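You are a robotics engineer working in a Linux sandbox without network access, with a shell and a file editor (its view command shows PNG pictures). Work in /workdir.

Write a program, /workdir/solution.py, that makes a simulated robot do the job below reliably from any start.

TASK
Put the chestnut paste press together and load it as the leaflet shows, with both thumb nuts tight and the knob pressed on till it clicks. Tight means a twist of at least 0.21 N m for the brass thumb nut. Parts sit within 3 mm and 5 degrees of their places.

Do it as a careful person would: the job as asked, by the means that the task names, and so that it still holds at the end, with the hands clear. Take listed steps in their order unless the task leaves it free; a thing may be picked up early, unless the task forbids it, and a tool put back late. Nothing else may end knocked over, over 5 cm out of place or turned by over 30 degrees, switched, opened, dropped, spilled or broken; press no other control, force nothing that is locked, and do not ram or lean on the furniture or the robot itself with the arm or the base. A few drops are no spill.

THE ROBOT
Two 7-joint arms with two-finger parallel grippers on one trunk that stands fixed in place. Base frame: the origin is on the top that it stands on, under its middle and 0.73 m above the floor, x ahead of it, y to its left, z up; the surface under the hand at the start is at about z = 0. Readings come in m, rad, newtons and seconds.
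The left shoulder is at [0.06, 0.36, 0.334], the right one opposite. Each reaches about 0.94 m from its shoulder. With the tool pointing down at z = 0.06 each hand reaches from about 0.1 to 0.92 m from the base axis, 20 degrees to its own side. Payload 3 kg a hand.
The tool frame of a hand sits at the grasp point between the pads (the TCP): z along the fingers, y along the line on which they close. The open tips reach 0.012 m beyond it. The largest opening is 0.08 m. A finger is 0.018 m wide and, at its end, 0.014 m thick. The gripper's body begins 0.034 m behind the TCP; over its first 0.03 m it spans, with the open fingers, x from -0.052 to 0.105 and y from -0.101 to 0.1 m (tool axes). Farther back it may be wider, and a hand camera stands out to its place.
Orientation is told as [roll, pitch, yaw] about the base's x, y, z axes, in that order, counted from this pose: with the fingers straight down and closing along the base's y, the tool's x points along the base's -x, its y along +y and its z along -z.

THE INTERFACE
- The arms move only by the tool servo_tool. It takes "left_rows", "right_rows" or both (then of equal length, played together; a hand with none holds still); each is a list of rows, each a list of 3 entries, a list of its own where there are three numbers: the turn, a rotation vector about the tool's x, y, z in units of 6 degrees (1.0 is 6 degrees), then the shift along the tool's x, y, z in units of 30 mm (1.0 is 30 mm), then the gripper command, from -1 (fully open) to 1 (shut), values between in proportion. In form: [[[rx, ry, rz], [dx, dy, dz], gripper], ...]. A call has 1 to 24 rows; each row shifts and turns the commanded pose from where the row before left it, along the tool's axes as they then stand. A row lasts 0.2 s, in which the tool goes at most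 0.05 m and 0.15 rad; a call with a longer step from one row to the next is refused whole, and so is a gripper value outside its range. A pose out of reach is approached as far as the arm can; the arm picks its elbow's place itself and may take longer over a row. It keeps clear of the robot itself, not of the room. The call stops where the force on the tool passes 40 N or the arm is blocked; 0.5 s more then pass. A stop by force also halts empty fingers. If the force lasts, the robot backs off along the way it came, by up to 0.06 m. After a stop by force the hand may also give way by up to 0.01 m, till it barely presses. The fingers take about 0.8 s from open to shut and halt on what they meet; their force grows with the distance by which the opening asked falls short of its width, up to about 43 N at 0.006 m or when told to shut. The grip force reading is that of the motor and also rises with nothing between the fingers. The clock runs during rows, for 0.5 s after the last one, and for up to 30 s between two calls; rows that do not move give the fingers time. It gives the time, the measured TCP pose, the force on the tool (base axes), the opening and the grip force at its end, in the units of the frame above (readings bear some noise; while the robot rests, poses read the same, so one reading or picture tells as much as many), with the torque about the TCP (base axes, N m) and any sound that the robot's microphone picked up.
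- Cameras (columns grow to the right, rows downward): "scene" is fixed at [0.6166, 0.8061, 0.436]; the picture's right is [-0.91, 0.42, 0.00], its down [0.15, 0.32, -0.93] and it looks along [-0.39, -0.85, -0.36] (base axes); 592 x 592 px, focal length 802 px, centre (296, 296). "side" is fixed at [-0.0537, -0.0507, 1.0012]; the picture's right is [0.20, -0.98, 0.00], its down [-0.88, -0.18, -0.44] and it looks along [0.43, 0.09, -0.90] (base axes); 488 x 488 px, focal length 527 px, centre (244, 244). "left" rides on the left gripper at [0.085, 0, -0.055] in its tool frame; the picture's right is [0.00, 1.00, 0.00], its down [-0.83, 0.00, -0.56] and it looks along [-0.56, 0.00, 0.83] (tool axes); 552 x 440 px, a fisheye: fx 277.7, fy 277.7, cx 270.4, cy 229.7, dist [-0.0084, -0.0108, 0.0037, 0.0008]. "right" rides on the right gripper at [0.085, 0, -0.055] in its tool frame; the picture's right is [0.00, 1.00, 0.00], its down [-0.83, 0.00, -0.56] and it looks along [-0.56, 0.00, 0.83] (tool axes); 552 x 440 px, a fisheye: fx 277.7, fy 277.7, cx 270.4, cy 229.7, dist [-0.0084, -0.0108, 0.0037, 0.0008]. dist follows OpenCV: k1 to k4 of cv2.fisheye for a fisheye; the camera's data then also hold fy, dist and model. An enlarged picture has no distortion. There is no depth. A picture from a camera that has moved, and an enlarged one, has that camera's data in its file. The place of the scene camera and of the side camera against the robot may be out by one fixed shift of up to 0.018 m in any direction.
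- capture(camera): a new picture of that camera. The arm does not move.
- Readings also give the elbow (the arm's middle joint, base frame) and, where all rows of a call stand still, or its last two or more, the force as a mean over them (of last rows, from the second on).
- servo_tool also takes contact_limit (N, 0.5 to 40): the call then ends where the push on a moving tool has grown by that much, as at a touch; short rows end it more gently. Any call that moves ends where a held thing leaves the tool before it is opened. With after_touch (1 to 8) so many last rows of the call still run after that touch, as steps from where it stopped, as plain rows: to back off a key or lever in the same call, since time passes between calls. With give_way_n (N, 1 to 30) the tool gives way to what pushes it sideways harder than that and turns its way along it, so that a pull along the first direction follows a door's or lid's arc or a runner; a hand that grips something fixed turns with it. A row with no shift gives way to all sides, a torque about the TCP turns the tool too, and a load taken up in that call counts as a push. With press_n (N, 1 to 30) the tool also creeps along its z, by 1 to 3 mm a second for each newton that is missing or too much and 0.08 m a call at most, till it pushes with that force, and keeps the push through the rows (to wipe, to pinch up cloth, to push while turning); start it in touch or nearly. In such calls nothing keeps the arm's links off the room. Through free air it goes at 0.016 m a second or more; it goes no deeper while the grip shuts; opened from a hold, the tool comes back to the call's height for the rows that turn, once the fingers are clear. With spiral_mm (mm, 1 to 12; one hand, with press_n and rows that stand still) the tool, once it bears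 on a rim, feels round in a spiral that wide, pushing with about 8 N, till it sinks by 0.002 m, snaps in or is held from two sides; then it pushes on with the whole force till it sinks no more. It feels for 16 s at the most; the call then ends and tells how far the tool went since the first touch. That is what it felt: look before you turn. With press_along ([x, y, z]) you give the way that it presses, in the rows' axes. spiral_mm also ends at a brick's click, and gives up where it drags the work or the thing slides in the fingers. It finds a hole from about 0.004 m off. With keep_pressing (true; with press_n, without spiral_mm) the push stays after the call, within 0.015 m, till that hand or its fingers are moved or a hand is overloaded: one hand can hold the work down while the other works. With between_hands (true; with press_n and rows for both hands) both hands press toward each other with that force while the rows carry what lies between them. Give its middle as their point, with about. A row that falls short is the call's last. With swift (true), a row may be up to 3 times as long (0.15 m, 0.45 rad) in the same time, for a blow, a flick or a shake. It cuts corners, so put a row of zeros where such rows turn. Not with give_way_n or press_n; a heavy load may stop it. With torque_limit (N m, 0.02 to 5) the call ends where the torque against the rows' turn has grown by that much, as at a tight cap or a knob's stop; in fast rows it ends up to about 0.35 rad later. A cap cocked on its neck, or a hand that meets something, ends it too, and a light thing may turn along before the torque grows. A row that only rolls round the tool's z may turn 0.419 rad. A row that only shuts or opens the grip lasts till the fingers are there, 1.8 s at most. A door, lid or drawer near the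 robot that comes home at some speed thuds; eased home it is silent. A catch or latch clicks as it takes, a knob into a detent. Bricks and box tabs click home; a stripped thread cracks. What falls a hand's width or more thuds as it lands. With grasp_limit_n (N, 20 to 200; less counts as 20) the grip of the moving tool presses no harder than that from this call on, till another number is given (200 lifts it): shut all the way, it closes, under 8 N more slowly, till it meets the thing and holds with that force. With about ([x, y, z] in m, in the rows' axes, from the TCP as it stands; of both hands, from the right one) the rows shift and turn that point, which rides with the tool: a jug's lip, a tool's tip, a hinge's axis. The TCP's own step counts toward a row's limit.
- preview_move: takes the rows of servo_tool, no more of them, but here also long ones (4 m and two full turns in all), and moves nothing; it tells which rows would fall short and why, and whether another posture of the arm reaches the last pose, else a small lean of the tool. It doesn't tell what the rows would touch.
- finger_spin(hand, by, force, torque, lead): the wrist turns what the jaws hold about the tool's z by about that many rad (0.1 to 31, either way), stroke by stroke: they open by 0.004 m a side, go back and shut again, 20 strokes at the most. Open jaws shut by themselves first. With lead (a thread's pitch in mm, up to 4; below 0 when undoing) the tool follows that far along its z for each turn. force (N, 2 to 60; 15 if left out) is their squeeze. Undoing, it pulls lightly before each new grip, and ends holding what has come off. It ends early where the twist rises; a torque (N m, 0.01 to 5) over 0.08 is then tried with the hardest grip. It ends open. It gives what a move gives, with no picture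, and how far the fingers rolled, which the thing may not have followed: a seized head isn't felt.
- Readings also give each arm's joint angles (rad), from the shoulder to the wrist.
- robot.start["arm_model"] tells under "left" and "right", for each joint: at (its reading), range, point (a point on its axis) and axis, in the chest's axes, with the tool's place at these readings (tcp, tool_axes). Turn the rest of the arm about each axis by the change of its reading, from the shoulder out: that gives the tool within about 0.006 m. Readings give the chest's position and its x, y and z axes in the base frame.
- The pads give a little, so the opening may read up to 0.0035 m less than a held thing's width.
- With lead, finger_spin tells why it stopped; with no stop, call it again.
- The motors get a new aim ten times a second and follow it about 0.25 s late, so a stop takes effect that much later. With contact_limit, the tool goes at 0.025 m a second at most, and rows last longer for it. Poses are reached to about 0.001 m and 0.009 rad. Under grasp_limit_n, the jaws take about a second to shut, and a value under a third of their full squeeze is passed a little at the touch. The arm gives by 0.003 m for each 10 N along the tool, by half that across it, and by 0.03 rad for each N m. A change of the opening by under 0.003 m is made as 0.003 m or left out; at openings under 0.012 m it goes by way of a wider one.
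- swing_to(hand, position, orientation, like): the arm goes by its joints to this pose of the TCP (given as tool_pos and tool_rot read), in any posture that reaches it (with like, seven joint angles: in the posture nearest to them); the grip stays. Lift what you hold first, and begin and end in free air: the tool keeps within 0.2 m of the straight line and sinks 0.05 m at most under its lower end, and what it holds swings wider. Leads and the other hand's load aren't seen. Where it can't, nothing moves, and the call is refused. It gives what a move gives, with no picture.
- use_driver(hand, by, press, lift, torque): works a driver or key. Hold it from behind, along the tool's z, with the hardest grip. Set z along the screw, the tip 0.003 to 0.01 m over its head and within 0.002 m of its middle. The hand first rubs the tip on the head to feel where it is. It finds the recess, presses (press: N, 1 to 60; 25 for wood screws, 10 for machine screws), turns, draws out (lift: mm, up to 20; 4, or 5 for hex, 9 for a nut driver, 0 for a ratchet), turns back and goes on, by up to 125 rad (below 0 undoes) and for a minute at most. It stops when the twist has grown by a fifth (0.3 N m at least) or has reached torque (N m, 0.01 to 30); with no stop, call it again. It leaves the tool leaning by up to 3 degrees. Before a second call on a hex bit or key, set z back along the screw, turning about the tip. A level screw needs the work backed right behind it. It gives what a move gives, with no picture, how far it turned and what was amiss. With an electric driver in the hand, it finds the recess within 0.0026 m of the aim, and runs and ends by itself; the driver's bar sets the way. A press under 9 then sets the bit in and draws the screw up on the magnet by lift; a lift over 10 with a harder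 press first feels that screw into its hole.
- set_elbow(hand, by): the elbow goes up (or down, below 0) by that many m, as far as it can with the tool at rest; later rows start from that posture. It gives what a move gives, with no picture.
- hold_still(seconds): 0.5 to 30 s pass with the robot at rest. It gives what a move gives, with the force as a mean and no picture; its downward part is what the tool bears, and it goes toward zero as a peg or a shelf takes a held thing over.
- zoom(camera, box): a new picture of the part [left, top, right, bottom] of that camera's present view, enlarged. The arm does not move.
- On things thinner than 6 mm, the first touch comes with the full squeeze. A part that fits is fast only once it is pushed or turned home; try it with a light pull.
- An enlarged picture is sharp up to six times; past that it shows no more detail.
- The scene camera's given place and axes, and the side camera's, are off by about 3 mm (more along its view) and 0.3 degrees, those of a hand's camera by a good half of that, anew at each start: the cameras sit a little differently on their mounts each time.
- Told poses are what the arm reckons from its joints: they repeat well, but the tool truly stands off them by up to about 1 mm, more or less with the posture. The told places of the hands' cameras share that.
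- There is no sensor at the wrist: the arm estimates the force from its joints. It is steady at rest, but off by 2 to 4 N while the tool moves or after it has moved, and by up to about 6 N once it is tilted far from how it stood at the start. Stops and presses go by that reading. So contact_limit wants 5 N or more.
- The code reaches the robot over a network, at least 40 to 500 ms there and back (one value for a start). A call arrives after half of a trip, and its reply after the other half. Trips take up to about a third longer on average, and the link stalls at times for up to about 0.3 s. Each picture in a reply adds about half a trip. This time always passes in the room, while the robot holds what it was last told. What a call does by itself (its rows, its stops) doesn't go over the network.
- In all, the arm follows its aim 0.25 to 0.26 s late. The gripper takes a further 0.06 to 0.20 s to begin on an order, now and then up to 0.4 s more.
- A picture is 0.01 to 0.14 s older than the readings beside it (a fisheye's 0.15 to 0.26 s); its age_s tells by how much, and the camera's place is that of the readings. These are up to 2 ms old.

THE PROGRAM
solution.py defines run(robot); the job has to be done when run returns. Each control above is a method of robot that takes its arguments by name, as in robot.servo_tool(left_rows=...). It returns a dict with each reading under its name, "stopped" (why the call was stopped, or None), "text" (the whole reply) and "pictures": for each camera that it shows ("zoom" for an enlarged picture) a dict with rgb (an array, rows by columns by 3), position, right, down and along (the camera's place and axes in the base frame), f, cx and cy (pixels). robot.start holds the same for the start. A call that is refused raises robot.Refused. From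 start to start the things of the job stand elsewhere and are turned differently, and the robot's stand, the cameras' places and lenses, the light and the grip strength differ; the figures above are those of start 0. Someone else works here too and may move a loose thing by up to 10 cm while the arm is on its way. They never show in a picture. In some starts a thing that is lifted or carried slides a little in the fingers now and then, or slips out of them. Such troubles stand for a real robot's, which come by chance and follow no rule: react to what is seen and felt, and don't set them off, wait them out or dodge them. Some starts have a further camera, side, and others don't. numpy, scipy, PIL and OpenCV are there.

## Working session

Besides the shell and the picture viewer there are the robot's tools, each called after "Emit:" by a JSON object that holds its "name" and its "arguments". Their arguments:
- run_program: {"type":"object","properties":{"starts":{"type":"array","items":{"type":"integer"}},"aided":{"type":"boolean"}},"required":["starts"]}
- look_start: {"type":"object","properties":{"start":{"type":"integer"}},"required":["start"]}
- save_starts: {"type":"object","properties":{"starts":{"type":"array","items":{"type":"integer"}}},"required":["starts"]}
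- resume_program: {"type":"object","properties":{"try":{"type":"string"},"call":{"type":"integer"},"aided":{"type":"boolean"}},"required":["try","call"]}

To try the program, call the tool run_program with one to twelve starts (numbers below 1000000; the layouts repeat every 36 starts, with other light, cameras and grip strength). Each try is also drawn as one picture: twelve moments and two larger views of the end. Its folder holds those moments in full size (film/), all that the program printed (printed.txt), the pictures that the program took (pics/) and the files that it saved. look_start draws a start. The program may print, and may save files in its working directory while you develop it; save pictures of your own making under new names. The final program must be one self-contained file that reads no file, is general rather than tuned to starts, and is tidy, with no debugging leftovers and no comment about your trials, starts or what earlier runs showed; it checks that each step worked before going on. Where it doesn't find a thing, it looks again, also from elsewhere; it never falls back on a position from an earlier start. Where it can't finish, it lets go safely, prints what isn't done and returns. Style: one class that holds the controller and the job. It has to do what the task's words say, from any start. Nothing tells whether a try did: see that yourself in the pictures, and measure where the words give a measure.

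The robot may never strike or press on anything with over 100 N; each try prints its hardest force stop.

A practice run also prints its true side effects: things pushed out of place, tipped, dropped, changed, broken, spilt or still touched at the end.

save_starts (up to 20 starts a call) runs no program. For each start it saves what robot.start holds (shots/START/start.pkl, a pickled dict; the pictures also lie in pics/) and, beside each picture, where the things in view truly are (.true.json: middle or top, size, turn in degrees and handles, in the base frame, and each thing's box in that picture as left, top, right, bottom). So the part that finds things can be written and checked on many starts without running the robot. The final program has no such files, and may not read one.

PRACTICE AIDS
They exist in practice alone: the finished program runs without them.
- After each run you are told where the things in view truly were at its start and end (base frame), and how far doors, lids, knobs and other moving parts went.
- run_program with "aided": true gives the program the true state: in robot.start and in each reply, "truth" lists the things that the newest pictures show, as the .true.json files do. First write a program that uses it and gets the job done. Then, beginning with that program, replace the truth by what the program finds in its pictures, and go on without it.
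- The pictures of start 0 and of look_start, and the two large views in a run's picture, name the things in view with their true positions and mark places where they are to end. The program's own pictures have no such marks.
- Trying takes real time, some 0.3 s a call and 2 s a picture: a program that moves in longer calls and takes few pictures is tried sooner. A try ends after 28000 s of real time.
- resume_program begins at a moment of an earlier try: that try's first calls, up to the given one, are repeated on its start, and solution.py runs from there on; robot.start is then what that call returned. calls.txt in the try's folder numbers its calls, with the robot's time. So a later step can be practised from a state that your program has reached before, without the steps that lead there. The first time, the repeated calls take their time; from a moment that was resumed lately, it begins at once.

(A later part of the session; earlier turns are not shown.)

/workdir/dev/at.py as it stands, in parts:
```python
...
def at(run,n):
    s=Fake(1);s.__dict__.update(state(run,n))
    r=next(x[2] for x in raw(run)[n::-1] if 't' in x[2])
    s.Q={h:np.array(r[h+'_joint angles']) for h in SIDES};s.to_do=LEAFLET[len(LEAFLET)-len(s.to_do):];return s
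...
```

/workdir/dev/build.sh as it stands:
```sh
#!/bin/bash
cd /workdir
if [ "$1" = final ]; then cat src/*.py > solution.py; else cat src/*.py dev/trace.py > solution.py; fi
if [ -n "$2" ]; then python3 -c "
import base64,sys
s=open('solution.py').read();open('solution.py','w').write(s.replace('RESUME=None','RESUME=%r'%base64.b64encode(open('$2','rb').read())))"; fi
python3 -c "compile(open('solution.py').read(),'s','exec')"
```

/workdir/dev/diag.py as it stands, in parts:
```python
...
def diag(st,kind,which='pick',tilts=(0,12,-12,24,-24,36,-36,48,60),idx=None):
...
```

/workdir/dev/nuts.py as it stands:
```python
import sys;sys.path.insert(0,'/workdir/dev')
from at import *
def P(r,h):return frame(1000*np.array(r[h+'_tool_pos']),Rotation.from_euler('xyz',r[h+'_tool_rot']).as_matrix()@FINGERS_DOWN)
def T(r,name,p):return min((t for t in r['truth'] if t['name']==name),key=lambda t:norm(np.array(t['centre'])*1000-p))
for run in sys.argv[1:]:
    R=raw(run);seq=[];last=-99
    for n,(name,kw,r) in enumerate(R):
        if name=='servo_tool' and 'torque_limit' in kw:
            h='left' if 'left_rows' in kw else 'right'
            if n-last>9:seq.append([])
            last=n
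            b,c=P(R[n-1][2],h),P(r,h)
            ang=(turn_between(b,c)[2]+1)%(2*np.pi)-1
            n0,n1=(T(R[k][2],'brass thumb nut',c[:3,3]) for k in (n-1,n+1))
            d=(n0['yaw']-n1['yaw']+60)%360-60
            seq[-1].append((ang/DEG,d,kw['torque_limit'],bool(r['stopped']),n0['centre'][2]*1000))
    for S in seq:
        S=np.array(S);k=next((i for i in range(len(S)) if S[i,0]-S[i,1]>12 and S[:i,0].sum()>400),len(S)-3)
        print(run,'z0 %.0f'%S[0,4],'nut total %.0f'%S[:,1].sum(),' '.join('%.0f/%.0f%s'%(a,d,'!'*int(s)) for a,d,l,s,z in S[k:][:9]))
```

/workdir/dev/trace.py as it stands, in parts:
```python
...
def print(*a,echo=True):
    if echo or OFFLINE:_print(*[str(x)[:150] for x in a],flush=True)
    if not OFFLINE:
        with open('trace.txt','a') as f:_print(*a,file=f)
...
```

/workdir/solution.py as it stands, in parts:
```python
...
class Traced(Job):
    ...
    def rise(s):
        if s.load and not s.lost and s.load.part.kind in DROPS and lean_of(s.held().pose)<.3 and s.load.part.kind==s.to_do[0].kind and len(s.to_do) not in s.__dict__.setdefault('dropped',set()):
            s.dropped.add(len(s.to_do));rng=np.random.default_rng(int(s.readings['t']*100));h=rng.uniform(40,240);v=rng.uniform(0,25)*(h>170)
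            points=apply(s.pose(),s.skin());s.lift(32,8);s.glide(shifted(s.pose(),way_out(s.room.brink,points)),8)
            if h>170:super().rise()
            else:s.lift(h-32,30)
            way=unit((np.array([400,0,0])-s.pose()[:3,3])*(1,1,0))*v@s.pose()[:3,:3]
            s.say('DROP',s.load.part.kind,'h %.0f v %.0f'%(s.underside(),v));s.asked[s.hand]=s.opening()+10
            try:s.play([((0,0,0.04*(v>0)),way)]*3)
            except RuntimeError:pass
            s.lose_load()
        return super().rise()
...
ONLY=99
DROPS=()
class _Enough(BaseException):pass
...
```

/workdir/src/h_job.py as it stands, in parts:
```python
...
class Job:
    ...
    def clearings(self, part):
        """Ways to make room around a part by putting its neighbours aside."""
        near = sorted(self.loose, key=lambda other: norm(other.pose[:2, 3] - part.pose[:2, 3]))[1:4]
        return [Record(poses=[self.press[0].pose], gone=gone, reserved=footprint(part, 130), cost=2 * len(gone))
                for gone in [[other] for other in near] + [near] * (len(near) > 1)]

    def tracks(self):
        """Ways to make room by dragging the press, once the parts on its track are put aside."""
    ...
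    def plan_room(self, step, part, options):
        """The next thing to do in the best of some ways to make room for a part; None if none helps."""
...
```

Emit:
{"name": "run_program", "arguments": {"starts": [15,16,38,42], "aided": true}}

```text
start 15: the program ran to its end; ended at 1602 s after 927 calls; force stops 0; side effects: none; picture: runs/049_start15/film.png
truly, at the start (base frame, m): press base middle [0.396, -0.047, 0.089], turned -92.0 degrees; catch cup middle [0.177, -0.241, 0.01], turned -89.0 degrees; barrel shelf middle [0.248, 0.173, 0.019], turned 20.0 degrees; perforated die middle [0.254, 0.05, 0.015], turned 121.0 degrees; red seal ring middle [0.267, -0.441, 0.004], turned -87.0 degrees; clear barrel middle [0.269, -0.154, 0.025], turned -77.0 degrees; chestnut paste roll middle [0.321, -0.247, 0.018], turned 175.0 degrees; piston middle [0.158, -0.029, 0.043], turned -5.0 degrees; long sleeve middle [0.373, 0.147, 0.053], turned -89.0 degrees; long sleeve middle [0.374, 0.091, 0.053], turned -89.0 degrees; top bar middle [0.219, 0.254, 0.02], turned 20.0 degrees; guide bush middle [0.161, -0.136, 0.009], turned -51.0 degrees; brass thumb nut middle [0.402, -0.35, 0.007], turned 49.0 degrees; brass thumb nut middle [0.222, -0.053, 0.007], turned 2.0 degrees; round knob middle [0.314, -0.317, 0.013], turned 115.0 degrees; press leaflet middle [0.571, -0.069, 0.133], turned -90.0 degrees
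truly, at the end (base frame, m): press base middle [0.396, -0.047, 0.089], turned -92.0 degrees; catch cup middle [0.396, -0.046, 0.028], turned -92.0 degrees; barrel shelf middle [0.395, -0.047, 0.066], turned 88.0 degrees; perforated die middle [0.395, -0.046, 0.077], turned -120.0 degrees; red seal ring middle [0.394, -0.046, 0.081], turned -14.0 degrees; clear barrel middle [0.394, -0.046, 0.11], turned -29.0 degrees; chestnut paste roll middle [0.395, -0.045, 0.109], turned -147.0 degrees; piston middle [0.395, -0.046, 0.169], turned 115.0 degrees; long sleeve middle [0.394, -0.109, 0.111], turned -147.0 degrees; long sleeve middle [0.398, 0.015, 0.111], turned -153.0 degrees; top bar middle [0.396, -0.047, 0.157], turned 88.0 degrees; guide bush middle [0.395, -0.046, 0.161], turned -75.0 degrees; brass thumb nut middle [0.398, 0.015, 0.169], turned 117.0 degrees; brass thumb nut middle [0.394, -0.109, 0.169], turned -100.0 degrees; round knob middle [0.395, -0.046, 0.215], turned 165.0 degrees
ring: it has slipped out of the fingers
ring: it has slipped out of the fingers
ring: the ring is not where it was
nut: it has slipped out of the fingers

start 16: the program ran to its end; ended at 1627 s after 842 calls; force stops 0; side effects: none; picture: runs/049_start16/film.png
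truly, at the start (base frame, m): press base middle [0.293, 0.149, 0.089], turned -92.0 degrees; catch cup middle [0.079, 0.068, 0.01], turned -178.0 degrees; barrel shelf middle [0.275, 0.346, 0.019], turned -4.0 degrees; perforated die middle [0.34, -0.158, 0.015], turned 108.0 degrees; red seal ring middle [0.601, -0.203, 0.004], turned -170.0 degrees; clear barrel middle [0.155, 0.123, 0.025], turned -86.0 degrees; chestnut paste roll middle [0.421, 0.191, 0.018], turned -95.0 degrees; piston middle [0.409, 0.097, 0.043], turned -39.0 degrees; long sleeve middle [0.418, 0.372, 0.053], turned -93.0 degrees; long sleeve middle [0.415, 0.316, 0.053], turned -93.0 degrees; top bar middle [0.281, 0.431, 0.02], turned -4.0 degrees; guide bush middle [0.197, -0.28, 0.009], turned 96.0 degrees; brass thumb nut middle [0.261, -0.048, 0.007], turned 120.0 degrees; brass thumb nut middle [0.335, -0.055, 0.007], turned -105.0 degrees; round knob middle [0.583, -0.13, 0.013], turned -179.0 degrees; peg block middle [0.417, 0.344, 0.015], turned -93.0 degrees
truly, at the end (base frame, m): press base middle [0.293, 0.149, 0.089], turned -93.0 degrees; catch cup middle [0.294, 0.148, 0.028], turned 112.0 degrees; barrel shelf middle [0.294, 0.149, 0.066], turned -93.0 degrees; perforated die middle [0.295, 0.148, 0.077], turned 26.0 degrees; red seal ring middle [0.295, 0.148, 0.081], turned -65.0 degrees; clear barrel middle [0.294, 0.148, 0.11], turned -178.0 degrees; chestnut paste roll middle [0.295, 0.149, 0.109], turned 175.0 degrees; piston middle [0.295, 0.148, 0.169], turned -70.0 degrees; long sleeve middle [0.295, 0.211, 0.111], turned 59.0 degrees; long sleeve middle [0.291, 0.087, 0.111], turned -30.0 degrees; top bar middle [0.293, 0.148, 0.157], turned -93.0 degrees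; guide bush middle [0.294, 0.148, 0.161], turned 103.0 degrees; brass thumb nut middle [0.29, 0.087, 0.169], turned 120.0 degrees; brass thumb nut middle [0.296, 0.211, 0.169], turned -33.0 degrees; round knob middle [0.295, 0.148, 0.215], turned -21.0 degrees
cup: it has slipped out of the fingers

start 38: the program ran to its end; ended at 1418 s after 879 calls; force stops 0; side effects: none; picture: runs/049_start38/film.png
truly, at the start (base frame, m): press base middle [0.334, 0.104, 0.089], turned 24.0 degrees; catch cup middle [0.125, 0.074, 0.01], turned 121.0 degrees; barrel shelf middle [0.273, 0.251, 0.019], turned 0.0 degrees; perforated die middle [0.204, -0.035, 0.015], turned 1.0 degrees; red seal ring middle [0.078, -0.192, 0.004], turned -175.0 degrees; clear barrel middle [0.316, -0.103, 0.025], turned 19.0 degrees; chestnut paste roll middle [0.464, -0.138, 0.021], turned -153.0 degrees; piston middle [0.438, -0.277, 0.043], turned -98.0 degrees; long sleeve middle [0.416, 0.291, 0.053], turned -68.0 degrees; long sleeve middle [0.437, 0.239, 0.053], turned -68.0 degrees; top bar middle [0.273, 0.337, 0.02], turned 0.0 degrees; guide bush middle [0.228, -0.129, 0.009], turned 155.0 degrees; brass thumb nut middle [0.576, -0.246, 0.007], turned 100.0 degrees; brass thumb nut middle [0.402, -0.06, 0.007], turned 175.0 degrees; round knob middle [0.321, -0.314, 0.013], turned 62.0 degrees; press leaflet middle [0.597, 0.126, 0.133], turned -89.0 degrees
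truly, at the end (base frame, m): press base middle [0.334, 0.103, 0.089], turned 24.0 degrees; catch cup middle [0.333, 0.103, 0.028], turned -75.0 degrees; barrel shelf middle [0.334, 0.104, 0.066], turned -156.0 degrees; perforated die middle [0.333, 0.104, 0.077], turned 154.0 degrees; red seal ring middle [0.334, 0.104, 0.081], turned 125.0 degrees; clear barrel middle [0.334, 0.105, 0.11], turned 43.0 degrees; chestnut paste roll middle [0.333, 0.105, 0.109], turned -24.0 degrees; piston middle [0.334, 0.104, 0.169], turned -45.0 degrees; long sleeve middle [0.391, 0.128, 0.111], turned 176.0 degrees; long sleeve middle [0.277, 0.078, 0.111], turned -134.0 degrees; top bar middle [0.334, 0.103, 0.157], turned -156.0 degrees; guide bush middle [0.334, 0.104, 0.161], turned -147.0 degrees; brass thumb nut middle [0.277, 0.078, 0.169], turned 137.0 degrees; brass thumb nut middle [0.39, 0.128, 0.169], turned 138.0 degrees; round knob middle [0.334, 0.104, 0.215], turned 138.0 degrees
paste: the paste is not where it was
bush: the bush is not where it was
nut: it has slipped out of the fingers

start 42: the program ran to its end; ended at 2008 s after 1233 calls; force stops 1, the hardest at 40 N; side effects: none; picture: runs/049_start42/film.png
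truly, at the start (base frame, m): press base middle [0.285, 0.318, 0.089], turned 3.0 degrees; catch cup middle [0.105, 0.203, 0.01], turned 176.0 degrees; barrel shelf middle [0.208, 0.483, 0.019], turned -7.0 degrees; perforated die middle [0.183, -0.119, 0.015], turned -113.0 degrees; red seal ring middle [0.085, 0.105, 0.004], turned 32.0 degrees; clear barrel middle [0.317, -0.006, 0.025], turned -177.0 degrees; chestnut paste roll middle [0.293, 0.116, 0.018], turned 12.0 degrees; piston middle [0.293, -0.153, 0.043], turned 67.0 degrees; long sleeve middle [0.382, 0.479, 0.053], turned -75.0 degrees; long sleeve middle [0.396, 0.425, 0.053], turned -75.0 degrees; top bar middle [0.218, 0.569, 0.02], turned -7.0 degrees; guide bush middle [0.538, 0.007, 0.009], turned 117.0 degrees; brass thumb nut middle [0.346, -0.079, 0.007], turned 69.0 degrees; brass thumb nut middle [0.54, 0.065, 0.007], turned -131.0 degrees; round knob middle [0.323, 0.188, 0.013], turned -10.0 degrees; paste board middle [0.406, 0.115, 0.002], turned -90.0 degrees
truly, at the end (base frame, m): press base middle [0.285, 0.318, 0.089], turned 3.0 degrees; catch cup middle [0.286, 0.318, 0.028], turned -119.0 degrees; barrel shelf middle [0.286, 0.319, 0.066], turned -177.0 degrees; perforated die middle [0.286, 0.319, 0.077], turned -150.0 degrees; red seal ring middle [0.287, 0.318, 0.081], turned -66.0 degrees; clear barrel middle [0.286, 0.319, 0.11], turned -132.0 degrees; chestnut paste roll middle [0.286, 0.318, 0.109], turned 95.0 degrees; piston middle [0.285, 0.318, 0.169], turned 111.0 degrees; long sleeve middle [0.223, 0.314, 0.111], turned 36.0 degrees; long sleeve middle [0.346, 0.322, 0.111], turned -97.0 degrees; top bar middle [0.285, 0.319, 0.157], turned 4.0 degrees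; guide bush middle [0.285, 0.318, 0.161], turned 179.0 degrees; brass thumb nut middle [0.223, 0.315, 0.169], turned 84.0 degrees; brass thumb nut middle [0.347, 0.322, 0.169], turned -59.0 degrees; round knob middle [0.285, 0.318, 0.215], turned 34.0 degrees
truly, parts that move: window sash turns from 0 (shut) to 80 (open) degrees: 0 at the start, 0 to 0 on the way, 0 at the end
ring: stopped in row 1 (right hand): the force on the tool passed its limit at 40 N (the readings are from after the stop); the commanded pose is now 
ring: it has slipped out of the fingers
sleeve: it has slipped out of the fingers
sleeve: it has slipped out of the fingers
nut: it has slipped out of the fingers
```

```bash
cd /workdir; python3 dev/story.py 049; python3 dev/nuts.py 049_start15 049_start16 049_start38 049_start42 | cut -c1-200 | tail -12; grep -B32 -m1 "^ring: stopped" runs/049_start42/trace.txt | sed -E 's/ +/ /g' | cut -c1-190
```

```text
== 049_start15
   ring | 9.9 l12 | !slip | #187 S (274,-463):0.95 | 22.0 l24 R | !slip | #239 S (318,-439):0.94 | 8.7 r12 | !gone | #305 S (401,-484):0.95 | 6.2 r0
   nut | 2.4 l0 | 4.3 r0 | !slip | #636 S (402,-350):0.81 (217,-2):0.73 | 4.3 r0 | 3.5 r0 | 4.1 r0
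== 049_start16
   cup | 21.6 r24 R | !slip | #80 S (40,81):0.55 | 22.1 r24 R | 4.1 r0
== 049_start38
   paste | 2.0 l0 | !gone | #260 S (459,-141,L13):0.76 | 1.4 r13
   bush | 3.9 l0 | !gone | #482 S (239,-38):0.89 | 3.4 r0
   nut | 2.9 r0 | !slip | #560 S (401,-61):0.80 (575,-247):0.76 | 3.0 r0 | 2.9 r0
== 049_start42
   ring | 7.9 r12 | !stopped in row 1 (right hand): the force on the tool passed its limit  | #245 S (86,110):0.90 | 10.7 r0 | !REFUSED swing_to it found no way there; nothing moved | !slip | #297 S (157,78):0.91 | 6.2 r12
   sleeve | 14.2 l0 R | 4.6 r0 | 9.0 l12 | !slip | #545 S (397,424):0.66 | 9.0 l12 | !slip | #590 S (398,425):0.66 | 8.9 l12
   nut | 10.6 r0 | 10.2 r0 | 3.6 r0 | !slip | #1044 S (543,67):0.81 | 3.7 r0
049_start15 z0 176 nut total 2172 40/12 2/0! 40/1 26/0! 40/0 0/0! 40/0
049_start15 z0 176 nut total 2178 83/65! 40/6 2/0! 40/0 2/0! 39/1 6/0! 40/0
049_start16 z0 176 nut total 2178 39/6 17/1! 40/0 2/0! 40/0 20/0! 40/0
049_start16 z0 176 nut total 2178 40/11 13/0! 40/1 2/0! 40/0 50/0! 40/0 14/0! 40/1
049_start38 z0 176 nut total 2176 39/24 0/1! 39/0 1/0! 40/1 1/0! 39/0
049_start38 z0 176 nut total 2182 40/18 16/0! 39/0 2/0! 40/0 1/0! 40/0
049_start42 z0 176 nut total 2182 40/11 2/0! 40/0 1/0! 40/1 1/0! 40/0
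049_start42 z0 176 nut total 2179 40/19 10/0! 40/4 1/0! 40/0 17/0! 39/0
#185 331s PRESS 8 moved [ 0.1 0.8 -2.2] -0.0 sup 0.74 ERR shelf [-0.8 -0.5 -1.4] lean 0.2/0 dyaw 0.2 REL [-0.5 0. -0.2]
#186 333s . r go_down<look_over_seat [284.6 319.1 177.3] u=147.0 w=38.0 F [-0.5 -0.3 -0.7] 
#187 335s . r go_down<look_over_seat [284.1 319.8 153. ] u=122.7 w=38.0 F [-1.7 -0.6 -1.5] 
#188 335s LOAD die change [ 0.2 -0. 0. ] [-0. -0.2 -0. ] sup 0.67 ERR die [-0.6 -0.6 -1.1] lean 0.4/0 | prior die [-0.7 -0.6 -1.1] lean 0.2/0
#188 335s PRESS 3 moved [ 0.3 -0.4 1.3] 0.0 sup 0.76 ERR shelf [-0.4 -0.2 -0.6] lean 0.3/0 dyaw 0.2 REL [-0.2 -0.4 0.6]
#189 337s . r pass_gate<insert [284.2 318.4 112.9] u=82.6 w=38.0 F [-0.5 -0.3 -1.3] 
#190 339s . r pass_gate<insert [283.9 318.5 106.5] u=76.2 w=38.0 F [-0.7 0.1 -1.4] 
#191 340s . r pass_gate<insert [285.2 318.6 103.3] u=73.0 w=38.0 F [ 0.1 -0.7 -1.3] 
#192 341s . r pass_gate<insert [284.4 318.3 101.7] u=71.4 w=38.0 F [-0.5 -1.2 0.1] 
#193 342s . r lower_to<pass_gate [284.2 318.6 93.1] u=62.8 w=38.0 F [-0.5 -2.3 0.6] 
#194 343s . r lower_to<slide_home [284.2 318.4 91.4] u=61.1 w=38.0 F [-0.4 -1.8 -0.1] 
#195 344s . r grip<let_go [284.2 318.4 91.7] w=47.2 F [ 0.1 -2.1 0.8] 
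#196 346s . r let_go<fit_in [284.3 318.2 111.3] w=47.2 F [-0.5 -2.4 0. ] 
#197 348s . r fit_in [283.9 318.8 156.4] w=47.2 F [-1.2 -1.4 -0.6] 
#198 348s SEAT die sup 0.75 off [ 0.5 -0.3 -1.3] ERR die [-0. -0.4 -1.3] lean 0.1/0
#199 350s . r rise<inspect [284.6 317.7 276.9] w=47.2 F [-2.3 -1.7 -2.6] 
#199 350s ===== ring
#199 350s PLAN ring cost 7.9 right tilt 12 pick 2.0 put 3.4 cpu 1
#200 354s . r swing_straight<swing [519.2 -28.7 362.6] w=47.2 F [-1.5 0.7 -1.3] 
#201 356s . r swing_straight<swing [ 452. -360.7 359.4] w=47.2 F [-1.9 -2.3 -1.4] 
#202 358s . l swing_straight<swing [-364.3 510.7 747.1] w=47.2 F [-0.7 1.3 -1.9] 
#203 359s . r grip [ 452.5 -359.9 359. ] w=19.2 F [-1.8 -1.9 -0.9] 
#204 362s . r swing_straight<swing [108. 103.2 282.8] w=19.2 F [-0.9 -0.8 -0.8] 
#205 363s . r hover [108.4 103.1 283. ] w=19.2 F [-0.9 -1. -0.8] 
#206 363s . hover ok r [108. 102.8 16.1] 2.0 [ 1.4 -0.1 0.1 2.3 0. 1.2 -3.1] [ 1. 0.5 0.4 2.3 -0.4 0.6 -2.8]
#207 363s PART ring moved [-0.2 -0.9 0. ] like 0.88 ERR ring [-0.2 -0.2 -0.6] lean 0.1/0
#208 366s . r go_down<take [108.2 102.6 67.3] w=19.2 F [-0.8 -1.4 -0.4] 
#209 367s . r go_down<take [107.7 101.8 44.6] w=19.2 F [-1.3 -2.3 0.7] 
#210 367s PART ring moved [-0.3 -0. 0. ] like 0.48 ERR ring [-0.3 -0.5 -0.6] lean 0.1/0
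#211 369s . r take [107.5 102. 23.8] w=19.2 F [-0.3 -1.8 -0.7] 
#212 371s . r take [107.6 102.3 16.9] w=19.2 F [-0.7 -0.5 -0.3] 
#213 372s . r grip<take [108.3 103.5 18.7] w=5.6 F [-0.9 -1.9 -2.4] STOP the force on the tool passed its limit at 40 N (the reading 
ring: stopped in row 1 (right hand): the force on the tool passed its limit at 40 N (the readings are from after the stop); the commanded pose is now the measured one
```

```bash
cd /workdir && dev/build.sh && sed -i "s/^DROPS=()/DROPS=('cup','shelf','die','ring')/; s/^ONLY=99/ONLY=4/; s/h=rng.uniform(40,240)/h=rng.uniform(90,280)/" solution.py
```

```text
(no output)
```

Emit:
{"name": "run_program", "arguments": {"starts": [36,37,44,45,46,47], "aided": true}}

```text
start 36: the program ran to its end; ended at 752 s after 380 calls; force stops 0; side effects: none; picture: runs/050_start36/film.png
truly, at the start (base frame, m): press base middle [0.181, 0.006, 0.089], turned 140.0 degrees; catch cup middle [0.152, -0.158, 0.01], turned -56.0 degrees; barrel shelf middle [0.269, 0.281, 0.019], turned -13.0 degrees; perforated die middle [0.302, 0.167, 0.015], turned 177.0 degrees; red seal ring middle [0.314, -0.142, 0.004], turned -94.0 degrees; clear barrel middle [0.398, 0.026, 0.025], turned 164.0 degrees; chestnut paste roll middle [0.417, 0.106, 0.018], turned 11.0 degrees; piston middle [0.206, -0.3, 0.043], turned 98.0 degrees; long sleeve middle [0.446, 0.323, 0.053], turned -121.0 degrees; long sleeve middle [0.418, 0.275, 0.053], turned -121.0 degrees; top bar middle [0.289, 0.365, 0.02], turned -13.0 degrees; guide bush middle [0.433, -0.175, 0.009], turned 98.0 degrees; brass thumb nut middle [0.38, -0.273, 0.007], turned 87.0 degrees; brass thumb nut middle [0.425, -0.343, 0.007],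 turned -160.0 degrees; round knob middle [0.461, -0.23, 0.013], turned -99.0 degrees; press leaflet middle [0.595, 0.109, 0.133], turned -88.0 degrees
truly, at the end (base frame, m): press base middle [0.181, 0.006, 0.089], turned 140.0 degrees; catch cup middle [0.182, 0.006, 0.028], turned -158.0 degrees; barrel shelf middle [0.182, 0.006, 0.066], turned 140.0 degrees; perforated die middle [0.183, 0.006, 0.077], turned -124.0 degrees; red seal ring middle [0.183, 0.006, 0.082], turned -138.0 degrees; clear barrel middle [0.398, 0.026, 0.025], turned 164.0 degrees; chestnut paste roll middle [0.417, 0.106, 0.018], turned 11.0 degrees; piston middle [0.206, -0.3, 0.043], turned 98.0 degrees; long sleeve middle [0.446, 0.323, 0.053], turned -121.0 degrees; long sleeve middle [0.418, 0.275, 0.053], turned -121.0 degrees; top bar middle [0.289, 0.365, 0.02], turned -13.0 degrees; guide bush middle [0.433, -0.175, 0.009], turned 98.0 degrees; brass thumb nut middle [0.38, -0.273, 0.007], turned 87.0 degrees; brass thumb nut middle [0.425, -0.343, 0.007], turned -160.0 degrees; round knob middle [0.461, -0.23, 0.013], turned -99.0 degrees; paste board middle [0.406, -0.085, 0.002], turned -90.0 degrees
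truly, parts that move: window handle turns from 0 (shut) to 90 (open) degrees: 0 at the start, 0 to 0 on the way, 0 at the end; window sash turns from 0 (shut) to 80 (open) degrees: 0 at the start, 0 to 0 on the way, 0 at the end
cup: it has slipped out of the fingers
shelf: it has slipped out of the fingers
die: it has slipped out of the fingers
ring: it has slipped out of the fingers

start 37: the program did not end by itself; ended at 726 s after 357 calls; force stops 0; side effects: none; picture: runs/050_start37/film.png
truly, at the start (base frame, m): press base middle [0.165, 0.045, 0.089], turned 1.0 degrees; catch cup middle [0.262, -0.338, 0.01], turned -131.0 degrees; barrel shelf middle [0.253, 0.195, 0.019], turned 33.0 degrees; perforated die middle [0.059, -0.124, 0.015], turned -2.0 degrees; red seal ring middle [0.582, -0.226, 0.004], turned 171.0 degrees; clear barrel middle [0.403, 0.058, 0.025], turned -77.0 degrees; chestnut paste roll middle [0.178, -0.186, 0.018], turned 105.0 degrees; piston middle [0.532, -0.144, 0.043], turned 49.0 degrees; long sleeve middle [0.408, 0.365, 0.053], turned -109.0 degrees; long sleeve middle [0.39, 0.312, 0.053], turned -109.0 degrees; top bar middle [0.207, 0.268, 0.02], turned 33.0 degrees; guide bush middle [0.272, -0.113, 0.009], turned 11.0 degrees; brass thumb nut middle [0.369, -0.249, 0.007], turned 13.0 degrees; brass thumb nut middle [0.356, -0.172, 0.007], turned -77.0 degrees; round knob middle [0.325, 0.065, 0.013], turned 173.0 degrees; press leaflet middle [0.576, 0.14, 0.133], turned -90.0 degrees
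truly, at the end (base frame, m): press base middle [0.165, 0.045, 0.089], turned 1.0 degrees; catch cup middle [0.166, 0.046, 0.028], turned -93.0 degrees; barrel shelf middle [0.166, 0.046, 0.066], turned 1.0 degrees; perforated die middle [0.166, 0.046, 0.077], turned -42.0 degrees; red seal ring middle [0.651, -0.141, 0.004], turned 168.0 degrees; clear barrel middle [0.403, 0.058, 0.025], turned -77.0 degrees; chestnut paste roll middle [0.178, -0.186, 0.018], turned 105.0 degrees; piston middle [0.532, -0.144, 0.043], turned 49.0 degrees; long sleeve middle [0.408, 0.365, 0.053], turned -109.0 degrees; long sleeve middle [0.39, 0.312, 0.053], turned -109.0 degrees; top bar middle [0.207, 0.268, 0.02], turned 33.0 degrees; guide bush middle [0.272, -0.113, 0.009], turned 11.0 degrees; brass thumb nut middle [0.369, -0.249, 0.007], turned 13.0 degrees; brass thumb nut middle [0.356, -0.172, 0.007], turned -77.0 degrees; round knob middle [0.325, 0.065, 0.013], turned 173.0 degrees; long rest middle [0.23, 0.231, 0.008], turned -57.0 degrees
truly, parts that move: window sash turns from 0 (shut) to 80 (open) degrees: 0 at the start, 0 to 0 on the way, 0 at the end
cup: it has slipped out of the fingers
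shelf: it has slipped out of the fingers
die: it has slipped out of the fingers
ring: it has slipped out of the fingers

start 44: the program ran to its end; ended at 1700 s after 886 calls; force stops 0; side effects: none; picture: runs/050_start44/film.png
truly, at the start (base frame, m): press base middle [0.281, 0.182, 0.089], turned 15.0 degrees; catch cup middle [0.035, 0.143, 0.01], turned -44.0 degrees; barrel shelf middle [0.292, 0.352, 0.019], turned 26.0 degrees; perforated die middle [0.238, -0.14, 0.015], turned -136.0 degrees; red seal ring middle [0.31, -0.022, 0.004], turned 159.0 degrees; clear barrel middle [0.103, -0.19, 0.025], turned -86.0 degrees; chestnut paste roll middle [0.406, -0.138, 0.018], turned 142.0 degrees; piston middle [0.366, -0.212, 0.043], turned 20.0 degrees; long sleeve middle [0.417, 0.41, 0.053], turned -93.0 degrees; long sleeve middle [0.414, 0.354, 0.053], turned -93.0 degrees; top bar middle [0.254, 0.43, 0.02], turned 26.0 degrees; guide bush middle [0.339, -0.128, 0.009], turned -116.0 degrees; brass thumb nut middle [0.473, -0.041, 0.007], turned 1.0 degrees; brass thumb nut middle [0.591, -0.07, 0.007], turned -21.0 degrees; round knob middle [0.208, 0.058, 0.013], turned -2.0 degrees; press leaflet middle [0.577, 0.205, 0.133], turned -90.0 degrees
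truly, at the end (base frame, m): press base middle [0.281, 0.182, 0.089], turned 15.0 degrees; catch cup middle [0.28, 0.182, 0.028], turned 25.0 degrees; barrel shelf middle [0.281, 0.182, 0.066], turned 15.0 degrees; perforated die middle [0.28, 0.182, 0.077], turned -112.0 degrees; red seal ring middle [0.28, 0.182, 0.082], turned 155.0 degrees; clear barrel middle [0.103, -0.19, 0.025], turned -86.0 degrees; chestnut paste roll middle [0.406, -0.138, 0.018], turned 142.0 degrees; piston middle [0.366, -0.212, 0.043], turned 20.0 degrees; long sleeve middle [0.417, 0.41, 0.053], turned -93.0 degrees; long sleeve middle [0.414, 0.354, 0.053], turned -93.0 degrees; top bar middle [0.254, 0.43, 0.02], turned 26.0 degrees; guide bush middle [0.339, -0.128, 0.009], turned -116.0 degrees; brass thumb nut middle [0.473, -0.041, 0.007], turned 1.0 degrees; brass thumb nut middle [0.591, -0.07, 0.007], turned -21.0 degrees; round knob middle [0.208, 0.058, 0.013], turned -2.0 degrees; long rest middle [0.273, 0.391, 0.008], turned -64.0 degrees
truly, parts that move: window sash turns from 0 (shut) to 80 (open) degrees: 0 at the start, 0 to 0 on the way, 0 at the end
cup: it has slipped out of the fingers
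cup: it has slipped out of the fingers
cup: it has slipped out of the fingers
cup: it has slipped out of the fingers
cup: it has slipped out of the fingers
cup: it has slipped out of the fingers
cup: it has slipped out of the fingers
shelf: it has slipped out of the fingers
die: it has slipped out of the fingers
ring: it has slipped out of the fingers

start 45: the program ran to its end; ended at 868 s after 437 calls; force stops 0; side effects: none; picture: runs/050_start45/film.png
truly, at the start (base frame, m): press base middle [0.314, 0.192, 0.089], turned 51.0 degrees; catch cup middle [0.324, -0.061, 0.01], turned 150.0 degrees; barrel shelf middle [0.301, 0.375, 0.019], turned -7.0 degrees; perforated die middle [0.587, -0.079, 0.015], turned -45.0 degrees; red seal ring middle [0.069, -0.088, 0.004], turned 93.0 degrees; clear barrel middle [0.155, 0.078, 0.025], turned 131.0 degrees; chestnut paste roll middle [0.249, 0.032, 0.018], turned 3.0 degrees; piston middle [0.403, -0.137, 0.043], turned 31.0 degrees; long sleeve middle [0.431, 0.468, 0.053], turned -79.0 degrees; long sleeve middle [0.442, 0.413, 0.053], turned -79.0 degrees; top bar middle [0.312, 0.461, 0.02], turned -7.0 degrees; guide bush middle [0.155, -0.196, 0.009], turned -110.0 degrees; brass thumb nut middle [0.322, -0.268, 0.007], turned 132.0 degrees; brass thumb nut middle [0.204, -0.135, 0.007], turned 156.0 degrees; round knob middle [0.323, -0.144, 0.013], turned -166.0 degrees; press leaflet middle [0.597, 0.221, 0.133], turned -90.0 degrees
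truly, at the end (base frame, m): press base middle [0.314, 0.192, 0.089], turned 51.0 degrees; catch cup middle [0.314, 0.191, 0.028], turned 131.0 degrees; barrel shelf middle [0.313, 0.193, 0.066], turned 51.0 degrees; perforated die middle [0.313, 0.193, 0.077], turned -13.0 degrees; red seal ring middle [0.312, 0.193, 0.082], turned -152.0 degrees; clear barrel middle [0.155, 0.078, 0.025], turned 131.0 degrees; chestnut paste roll middle [0.249, 0.032, 0.018], turned 3.0 degrees; piston middle [0.403, -0.137, 0.043], turned 31.0 degrees; long sleeve middle [0.431, 0.468, 0.053], turned -79.0 degrees; long sleeve middle [0.442, 0.413, 0.053], turned -79.0 degrees; top bar middle [0.312, 0.461, 0.02], turned -7.0 degrees; guide bush middle [0.155, -0.196, 0.009], turned -110.0 degrees; brass thumb nut middle [0.322, -0.268, 0.007], turned 132.0 degrees; brass thumb nut middle [0.204, -0.135, 0.007], turned 156.0 degrees; round knob middle [0.323, -0.144, 0.013], turned -166.0 degrees; long rest middle [0.306, 0.418, 0.008], turned -97.0 degrees
truly, parts that move: window sash turns from 0 (shut) to 80 (open) degrees: 0 at the start, 0 to 0 on the way, 0 at the end
cup: it has slipped out of the fingers
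shelf: it has slipped out of the fingers
die: it has slipped out of the fingers
ring: it has slipped out of the fingers
ring: it does not sit right in the fingers

start 46: the program ran to its end; ended at 1582 s after 780 calls; force stops 1, the hardest at 40 N; side effects: none; picture: runs/050_start46/film.png
truly, at the start (base frame, m): press base middle [0.298, 0.2, 0.089], turned -81.0 degrees; catch cup middle [0.414, -0.233, 0.01], turned -99.0 degrees; barrel shelf middle [0.263, 0.389, 0.019], turned -13.0 degrees; perforated die middle [0.171, 0.108, 0.015], turned -124.0 degrees; red seal ring middle [0.26, 0.023, 0.004], turned 96.0 degrees; clear barrel middle [0.154, -0.01, 0.025], turned 28.0 degrees; chestnut paste roll middle [0.489, -0.17, 0.018], turned 172.0 degrees; piston middle [0.41, -0.084, 0.043], turned -118.0 degrees; long sleeve middle [0.416, 0.459, 0.053], turned -75.0 degrees; long sleeve middle [0.43, 0.405, 0.053], turned -75.0 degrees; top bar middle [0.282, 0.473, 0.02], turned -13.0 degrees; guide bush middle [0.08, -0.047, 0.009], turned 150.0 degrees; brass thumb nut middle [0.142, -0.191, 0.007], turned 104.0 degrees; brass thumb nut middle [0.264, -0.143, 0.007], turned 37.0 degrees; round knob middle [0.594, -0.059, 0.013], turned -48.0 degrees; peg block middle [0.423, 0.432, 0.015], turned -75.0 degrees
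truly, at the end (base frame, m): press base middle [0.298, 0.2, 0.089], turned -81.0 degrees; catch cup middle [0.298, 0.199, 0.028], turned -152.0 degrees; barrel shelf middle [0.298, 0.2, 0.066], turned -81.0 degrees; perforated die middle [0.298, 0.2, 0.077], turned 143.0 degrees; red seal ring middle [0.298, 0.199, 0.082], turned 145.0 degrees; clear barrel middle [0.154, -0.01, 0.025], turned 28.0 degrees; chestnut paste roll middle [0.489, -0.17, 0.018], turned 172.0 degrees; piston middle [0.41, -0.084, 0.043], turned -118.0 degrees; long sleeve middle [0.416, 0.459, 0.053], turned -75.0 degrees; long sleeve middle [0.43, 0.405, 0.053], turned -75.0 degrees; top bar middle [0.282, 0.473, 0.02], turned -13.0 degrees; guide bush middle [0.08, -0.047, 0.009], turned 150.0 degrees; brass thumb nut middle [0.142, -0.191, 0.007], turned 104.0 degrees; brass thumb nut middle [0.264, -0.143, 0.007], turned 37.0 degrees; round knob middle [0.594, -0.059, 0.013], turned -48.0 degrees; press leaflet middle [0.58, 0.223, 0.133], turned -87.0 degrees
truly, parts that move: window sash turns from 0 (shut) to 80 (open) degrees: 0 at the start, 0 to 0 on the way, 0 at the end
cup: it has slipped out of the fingers
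cup: it has slipped out of the fingers
cup: it has slipped out of the fingers
cup: it has slipped out of the fingers
cup: it has slipped out of the fingers
cup: it has slipped out of the fingers
cup: it has slipped out of the fingers
shelf: it has slipped out of the fingers
die: it has slipped out of the fingers
ring: it has slipped out of the fingers

start 47: the program ran to its end; ended at 1298 s after 626 calls; force stops 0; side effects: cp die was dropped, not set down; cp shelf was dropped, not set down; picture: runs/050_start47/film.png
truly, at the start (base frame, m): press base middle [0.27, 0.413, 0.089], turned 168.0 degrees; catch cup middle [0.194, 0.08, 0.01], turned 178.0 degrees; barrel shelf middle [0.211, 0.548, 0.019], turned -1.0 degrees; perforated die middle [0.274, 0.253, 0.015], turned -69.0 degrees; red seal ring middle [0.389, -0.002, 0.004], turned 34.0 degrees; clear barrel middle [0.035, 0.129, 0.025], turned -57.0 degrees; chestnut paste roll middle [0.274, 0.181, 0.018], turned -1.0 degrees; piston middle [0.278, 0.116, 0.043], turned -102.0 degrees; long sleeve middle [0.42, 0.583, 0.053], turned -85.0 degrees; long sleeve middle [0.425, 0.527, 0.053], turned -85.0 degrees; top bar middle [0.214, 0.634, 0.02], turned -1.0 degrees; guide bush middle [0.098, 0.24, 0.009], turned -174.0 degrees; brass thumb nut middle [0.204, 0.163, 0.007], turned -140.0 degrees; brass thumb nut middle [0.523, 0.016, 0.007], turned -162.0 degrees; round knob middle [0.296, -0.014, 0.013], turned -78.0 degrees; press leaflet middle [0.584, 0.368, 0.133], turned -95.0 degrees
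truly, at the end (base frame, m): press base middle [0.322, 0.363, 0.089], turned -163.0 degrees; catch cup middle [0.321, 0.363, 0.028], turned -80.0 degrees; barrel shelf middle [0.322, 0.363, 0.066], turned -163.0 degrees; perforated die middle [0.323, 0.363, 0.077], turned 16.0 degrees; red seal ring middle [0.323, 0.363, 0.082], turned -62.0 degrees; clear barrel middle [0.035, 0.129, 0.025], turned -57.0 degrees; chestnut paste roll middle [0.274, 0.181, 0.018], turned -1.0 degrees; piston middle [0.278, 0.116, 0.043], turned -102.0 degrees; long sleeve middle [0.42, 0.583, 0.053], turned -85.0 degrees; long sleeve middle [0.425, 0.527, 0.053], turned -85.0 degrees; top bar middle [0.214, 0.634, 0.02], turned -1.0 degrees; guide bush middle [0.098, 0.24, 0.009], turned -174.0 degrees; brass thumb nut middle [0.204, 0.163, 0.007], turned -140.0 degrees; brass thumb nut middle [0.523, 0.016, 0.007], turned -162.0 degrees; round knob middle [0.296, -0.014, 0.013], turned -78.0 degrees; paste board middle [0.406, 0.215, 0.002], turned -90.0 degrees
truly, parts that move: window sash turns from 0 (shut) to 80 (open) degrees: 0 at the start, 0 to 0 on the way, 0 at the end
cup: it has slipped out of the fingers
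shelf: it has slipped out of the fingers
shelf: it has slipped out of the fingers
die: the die is not where it was
die: it has slipped out of the fingers
ring: it has slipped out of the fingers
```

```bash
cd /workdir; python3 dev/story.py 050_start37 050_start44 050_start46 050_start47 050_start45 | grep -vE "^   (shelf|die|ring|cup) \| [^!]*![^!]*!slip \| #[0-9]+ S \([-0-9,]*\)[^!]*$"; tail -3 runs/050_start37/printed.txt runs/050_start37/trace.txt | cut -c1-300; ls runs/050_start37; free -m
```

```text
== 050_start37
   die | 7.9 l0 | !#235 h 143 v 0 | !slip | #269 S (19,-157):0.71 | 9.4 l0 | !REFUSED swing_to it found no way there; nothing moved
== 050_start44
   cup | 8.0 r0 | !#51 h 268 v 13 | !slip | #83 S (5,148,L177):0.71 | 28.6 r13 R | !slip | #132 S (7,143,L177):0.72 | 28.2 r12 R | !slip | #210 S (7,141,L177):0.71 | 28.5 r12 R | !slip | #284 S (13,141,L177):0.69 | 27.4 r12 R | !slip | #358 S (13,136,L176):0.69 | 27.9 r12 R | !slip | #432 S (23,144,L178):0.70 | 27.6 r17 R | !slip | #504 S (20,143,L178):0.69 | 27.3 r17 R | !REFUSED swing_to it found no way there; nothing moved | #588 S (541,-295):0.63 | 5.1 r0
== 050_start45
   ring | 11.5 l12 | !#303 h 159 v 0 | !slip | #336 S (91,-56):0.91 | 12.8 l12 | !it does not sit right in the fingers | #405 S (508,-175):0.91 | 5.3 r12
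== 050_start46
   cup | 4.6 r0 | !#50 h 270 v 14 | !slip | #81 S (469,-273,L179):0.73 | 20.8 l30 R | !slip | #124 S (465,-274,L179):0.75 | 21.4 l31 R | !slip | #199 S (465,-275,L179):0.73 | 20.9 l30 R | !slip | #272 S (463,-277,L179):0.73 | 20.9 l30 R | !slip | #345 S (454,-288,L179):0.72 | 21.4 l26 R | !slip | #418 S (446,-291,L180):0.73 | 20.9 l31 R | !slip | #490 S (411,-506):0.70 | 5.5 r0
== 050_start47
   shelf | 11.5 r0 | !#259 h 269 v 10 | !slip | #290 S (492,-77):0.71 | 7.2 r0 | !slip | #350 S (305,488):0.79 | 20.4 l12 R | 6.7 r0
   die | 3.1 r0 | !gone | #453 S (558,82):0.67 | 14.6 r12 | !#473 h 144 v 0 | !slip | #506 S (561,65):0.65 | 8.1 r0
calls.txt
film
film.png
pics
printed.txt
replies.pkl
solution.py
state125.z
state179.z
state216.z
state269.z
state306.z
state35.z
state356.z
state89.z
trace.txt
               total        used        free      shared  buff/cache   available
Mem:            3984         330        3690          13         176        3654
Swap:              0           0           0tail: option used in invalid context -- 3
```

```bash
cd /workdir && tail -n3 runs/050_start37/printed.txt | cut -c1-300; tail -n3 runs/050_start37/trace.txt | cut -c1-300; tail -n2 runs/050_start37/calls.txt| cut -c1-200; sed -n '/^#81 .*PLAN/,/^cup/p' runs/050_start46/trace.txt | sed -E 's/ +/ /g' | cut -c1-170 | tail -12; echo; grep -E "HEARD|DROP|=====|SEAT|ROOM|^[a-z]" runs/050_start47/trace.txt | sed -E 's/ +/ /g' | cut -c1-190
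```

```text
shelf: it has slipped out of the fingers
die: it has slipped out of the fingers
ring: it has slipped out of the fingers
#356 725s SURVEY cpu 31 base [165.5  45.1] 1 bar(206,267):0.70 ring(650,-142):0.87 paste(177,-187):0.88 bush(271,-113):0.92 nut(355,-172):0.83 nut(368,-249):0.77 knob(325,64):0.79 piston(531,-144):0.75 sleeve(408,364):0.76 sleeve(389,311):0.73 barrel(402,58):0.52
#356 725s ===== ring
#356 725s PLAN ring cost inf  cpu 1
355 725.2 s capture
356 725.8 s zoom
#83 168s . l swing_straight<swing [ 467.6 -270.6 301.1] w=65.0 F [ 0.7 1.1 -0.6] 
#84 169s . l hover [ 467.8 -270.2 301.2] w=65.0 F [ 0.5 1.1 -0.5] 
#85 169s . hover ok l [ 467.3 -270.1 17.4] 1.1 [ 1. 0.4 0. 1.7 0. 0.4 -0.1] [ 1. 1. 0. 1.6 0. -0. -0.1]
#86 169s PART cup moved [ 0.6 -0.1 -0.2] like 0.53 ERR cup [-0.2 0.2 0.8] lean 179.3/180
#87 172s . l go_down<take [ 467.4 -270.8 82.5] w=65.0 F [ 0.7 -0.2 1. ] 
#88 174s . l go_down<take [ 468. -269.6 58.9] w=65.0 F [ 0.9 -0.6 -0.4] 
#89 174s PART cup moved [-0.2 -0.3 0.1] like 0.19 ERR cup [-0.3 -0. 0.9] lean 179.2/180
#90 176s . l take [ 467.1 -270.7 38.5] w=65.0 F [ 0.8 -0.8 1.2] 
#91 178s . l take [ 468. -271. 17.3] w=65.0 F [0.1 0. 0.9] 
#92 180s . l grip<take [ 468.4 -271.4 19.7] w=49.0 F [ 0.2 -0.7 4. ] 
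#93 182s . l rise [ 468.6 -270.8 49.8] w=21.6 F [ 1.4 -1.5 0.2] STOP the held thing left the tool; the commanded pose is now the 
cup: it has slipped out of the fingers

#36 47s ===== cup
#36 47s PLAN ROOM shelf cpu 18
#62 126s ===== cup
#62 126s PLAN ROOM die cpu 16
#90 202s ===== cup
#90 202s PLAN ROOM drag left [208.9 424.4 95.5] [-0.2 -1. -0.1] by [ 55.6 -83.1 0. ] to [325.4 354.7] -168 cpu 13
#136 302s ===== cup
#151 355s DROP cup h 93 v 0
cup: it has slipped out of the fingers
#211 467s ===== cup
#241 542s SEAT cup sup 0.55 off [-0.3 -0.5 -1.3] ERR cup [ 0.4 0.7 -0.8] lean 0.3/0
#242 546s ===== shelf
#259 574s DROP shelf h 269 v 10
#260 575s . r rise<fit_in [493.5 -29.1 282.4] u=268.6 w=18.4 F [ 0.4 -1.7 1.8] HEARD thud
shelf: it has slipped out of the fingers
#290 616s ===== shelf
#317 694s . r pass_gate<insert [328.2 340.5 203.2] w=0.0 F [-0.4 -2.4 1.1] STOP the held thing left the tool; the commanded pose is now the HEARD thud
shelf: it has slipped out of the fingers
#350 742s ===== shelf
#374 814s ===== shelf
#410 876s SEAT shelf sup 0.83 off [ 0.5 -0.9 -0.8] ERR shelf [-0.3 0.8 -0.7] lean 0.6/0 dyaw 0.3
#411 879s ===== die
die: the die is not where it was
#453 938s ===== die
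#473 1003s DROP die h 144 v 0
#474 1005s . r rise<fit_in [555.2 81.3 175.2] u=144.4 w=48.1 F [ 0.3 -0.3 1.3] HEARD thud
die: it has slipped out of the fingers
#506 1047s ===== die
#543 1138s SEAT die sup 0.70 off [ 0.6 0.6 -2. ] ERR die [-0.9 0.2 -2. ] lean 0.3/0
#544 1140s ===== ring
#558 1167s DROP ring h 268 v 6
#559 1168s . r rise<fit_in [398.2 4.1 282.5] u=267.9 w=17.3 F [ 0.5 -0.7 0.7] HEARD thud
ring: it has slipped out of the fingers
#589 1206s ===== ring
#625 1294s SEAT ring sup 0.77 off [ 0.4 -0.4 -1.2] ERR ring [ 0.1 0.2 -1.7] lean 0.1/0
#626 1298s ===== barrel
```

```bash
cd /workdir && sed -n '/^#311 /,/^#317 /p' runs/050_start47/trace.txt | sed -E 's/ +/ /g' | cut -c1-170; cat > solution.py <<'EOF'
import numpy as np
def run(robot):
    R=__import__('scipy.spatial.transform',fromlist=['x']).Rotation
    ax=R.from_euler('xyz',robot.start['left_tool_rot']).as_matrix()@np.diag([-1,1,-1])
    def go(w,dz=0,n=1,**k):
        r=robot.servo_tool(left_rows=[[[0,0,0],(np.array([0,0,dz/n/30])@ax).tolist(),1-w/40]]*n,**k);say(r,(w,dz));return r
    def say(r,t):
        c=[(x['centre'][2],x['tilt']) for x in r.get('truth',[]) if x['name']=='catch cup']
        print(t,'z %.1f w %.1f f %.1f'%(r['left_tool_pos'][2]*1000,r['left_opening']*1000,r['left_gripper_force']),c,(r['stopped'] or '')[-60:-30])
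    for w in (50.5,49,47.5):
        go(w+8,grasp_limit_n=200);go(w+3.2);go(w);r=go(w,12,2)
        for i in range(3):say(robot.hold_still(seconds=5),'hold');go(w)
        r=go(62);go(62,17.3-r['left_tool_pos'][2]*1000,4)
EOF
dev/py <<'EOF'
from plantest3 import *
import resource
s=at('050_start37',356);p=[p for p in s.loose if p.kind=='ring'][0];t=time.time()
o=s.tracks()+s.clearings(p);print(len(o),resource.getrusage(0).ru_maxrss//1024)
r=s.plan_room(s.to_do[0],p,o[-20:]);print(r and r.cost,time.time()-t,resource.getrusage(0).ru_maxrss//1024)
EOF
```

```text
#311 687s . hover ok r [327.7 341.8 75.5] 5.1 [ 1.2 0.7 0. 1.1 -0. 1.3 -2.2] [ 1.2 1. 0. 1.3 -0. 0.9 -2.2]
#312 687s LOAD shelf change [-0.5 -1.1 1. ] [0.5 0. 0.2] sup 0.73 ERR shelf [-0.4 0.1 -0.1] lean 0.8/180 dyaw 0.6 | prior shelf [0.1 1.2 0.9] lean 0.3/180 dyaw 0.3
#313 689s . r go_down<look_over_seat [316.6 379.2 236.2] u=222.7 w=8.9 F [ 1. -0.7 -0.7] 
#314 691s . r go_down<look_over_seat [316.9 378.9 211.1] u=197.6 w=8.9 F [ 0.4 -2.4 -0.7] 
#315 691s LOAD shelf change [ 0. -0. -0.] [ 0.2 -0.1 -0.1] sup 0.75 ERR shelf [-0.9 -0.1 -1.2] lean 0.5/179 dyaw 0.5 | prior shelf [-1. -0. -1.2] lean 0.5/179 dyaw 0.5
#315 691s PRESS 8 moved [ 0.3 -0.5 -1.7] -0.1 sup 0.68 ERR base [-0.9 0.1 -1.7] lean 0.2/0 dyaw 0.4 REL [-0.1 -0.1 -0.6]
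#316 694s . r pass_gate<insert [329. 340.7 204.4] u=191.1 w=6.5 F [ 0.2 -3.1 2.3] 
#317 694s . r pass_gate<insert [328.2 340.5 203.2] w=0.0 F [-0.4 -2.4 1.1] STOP the held thing left the tool; the commanded pose is now the HEARD thud
40 155
8.70704756146975 26.13301682472229 244
```

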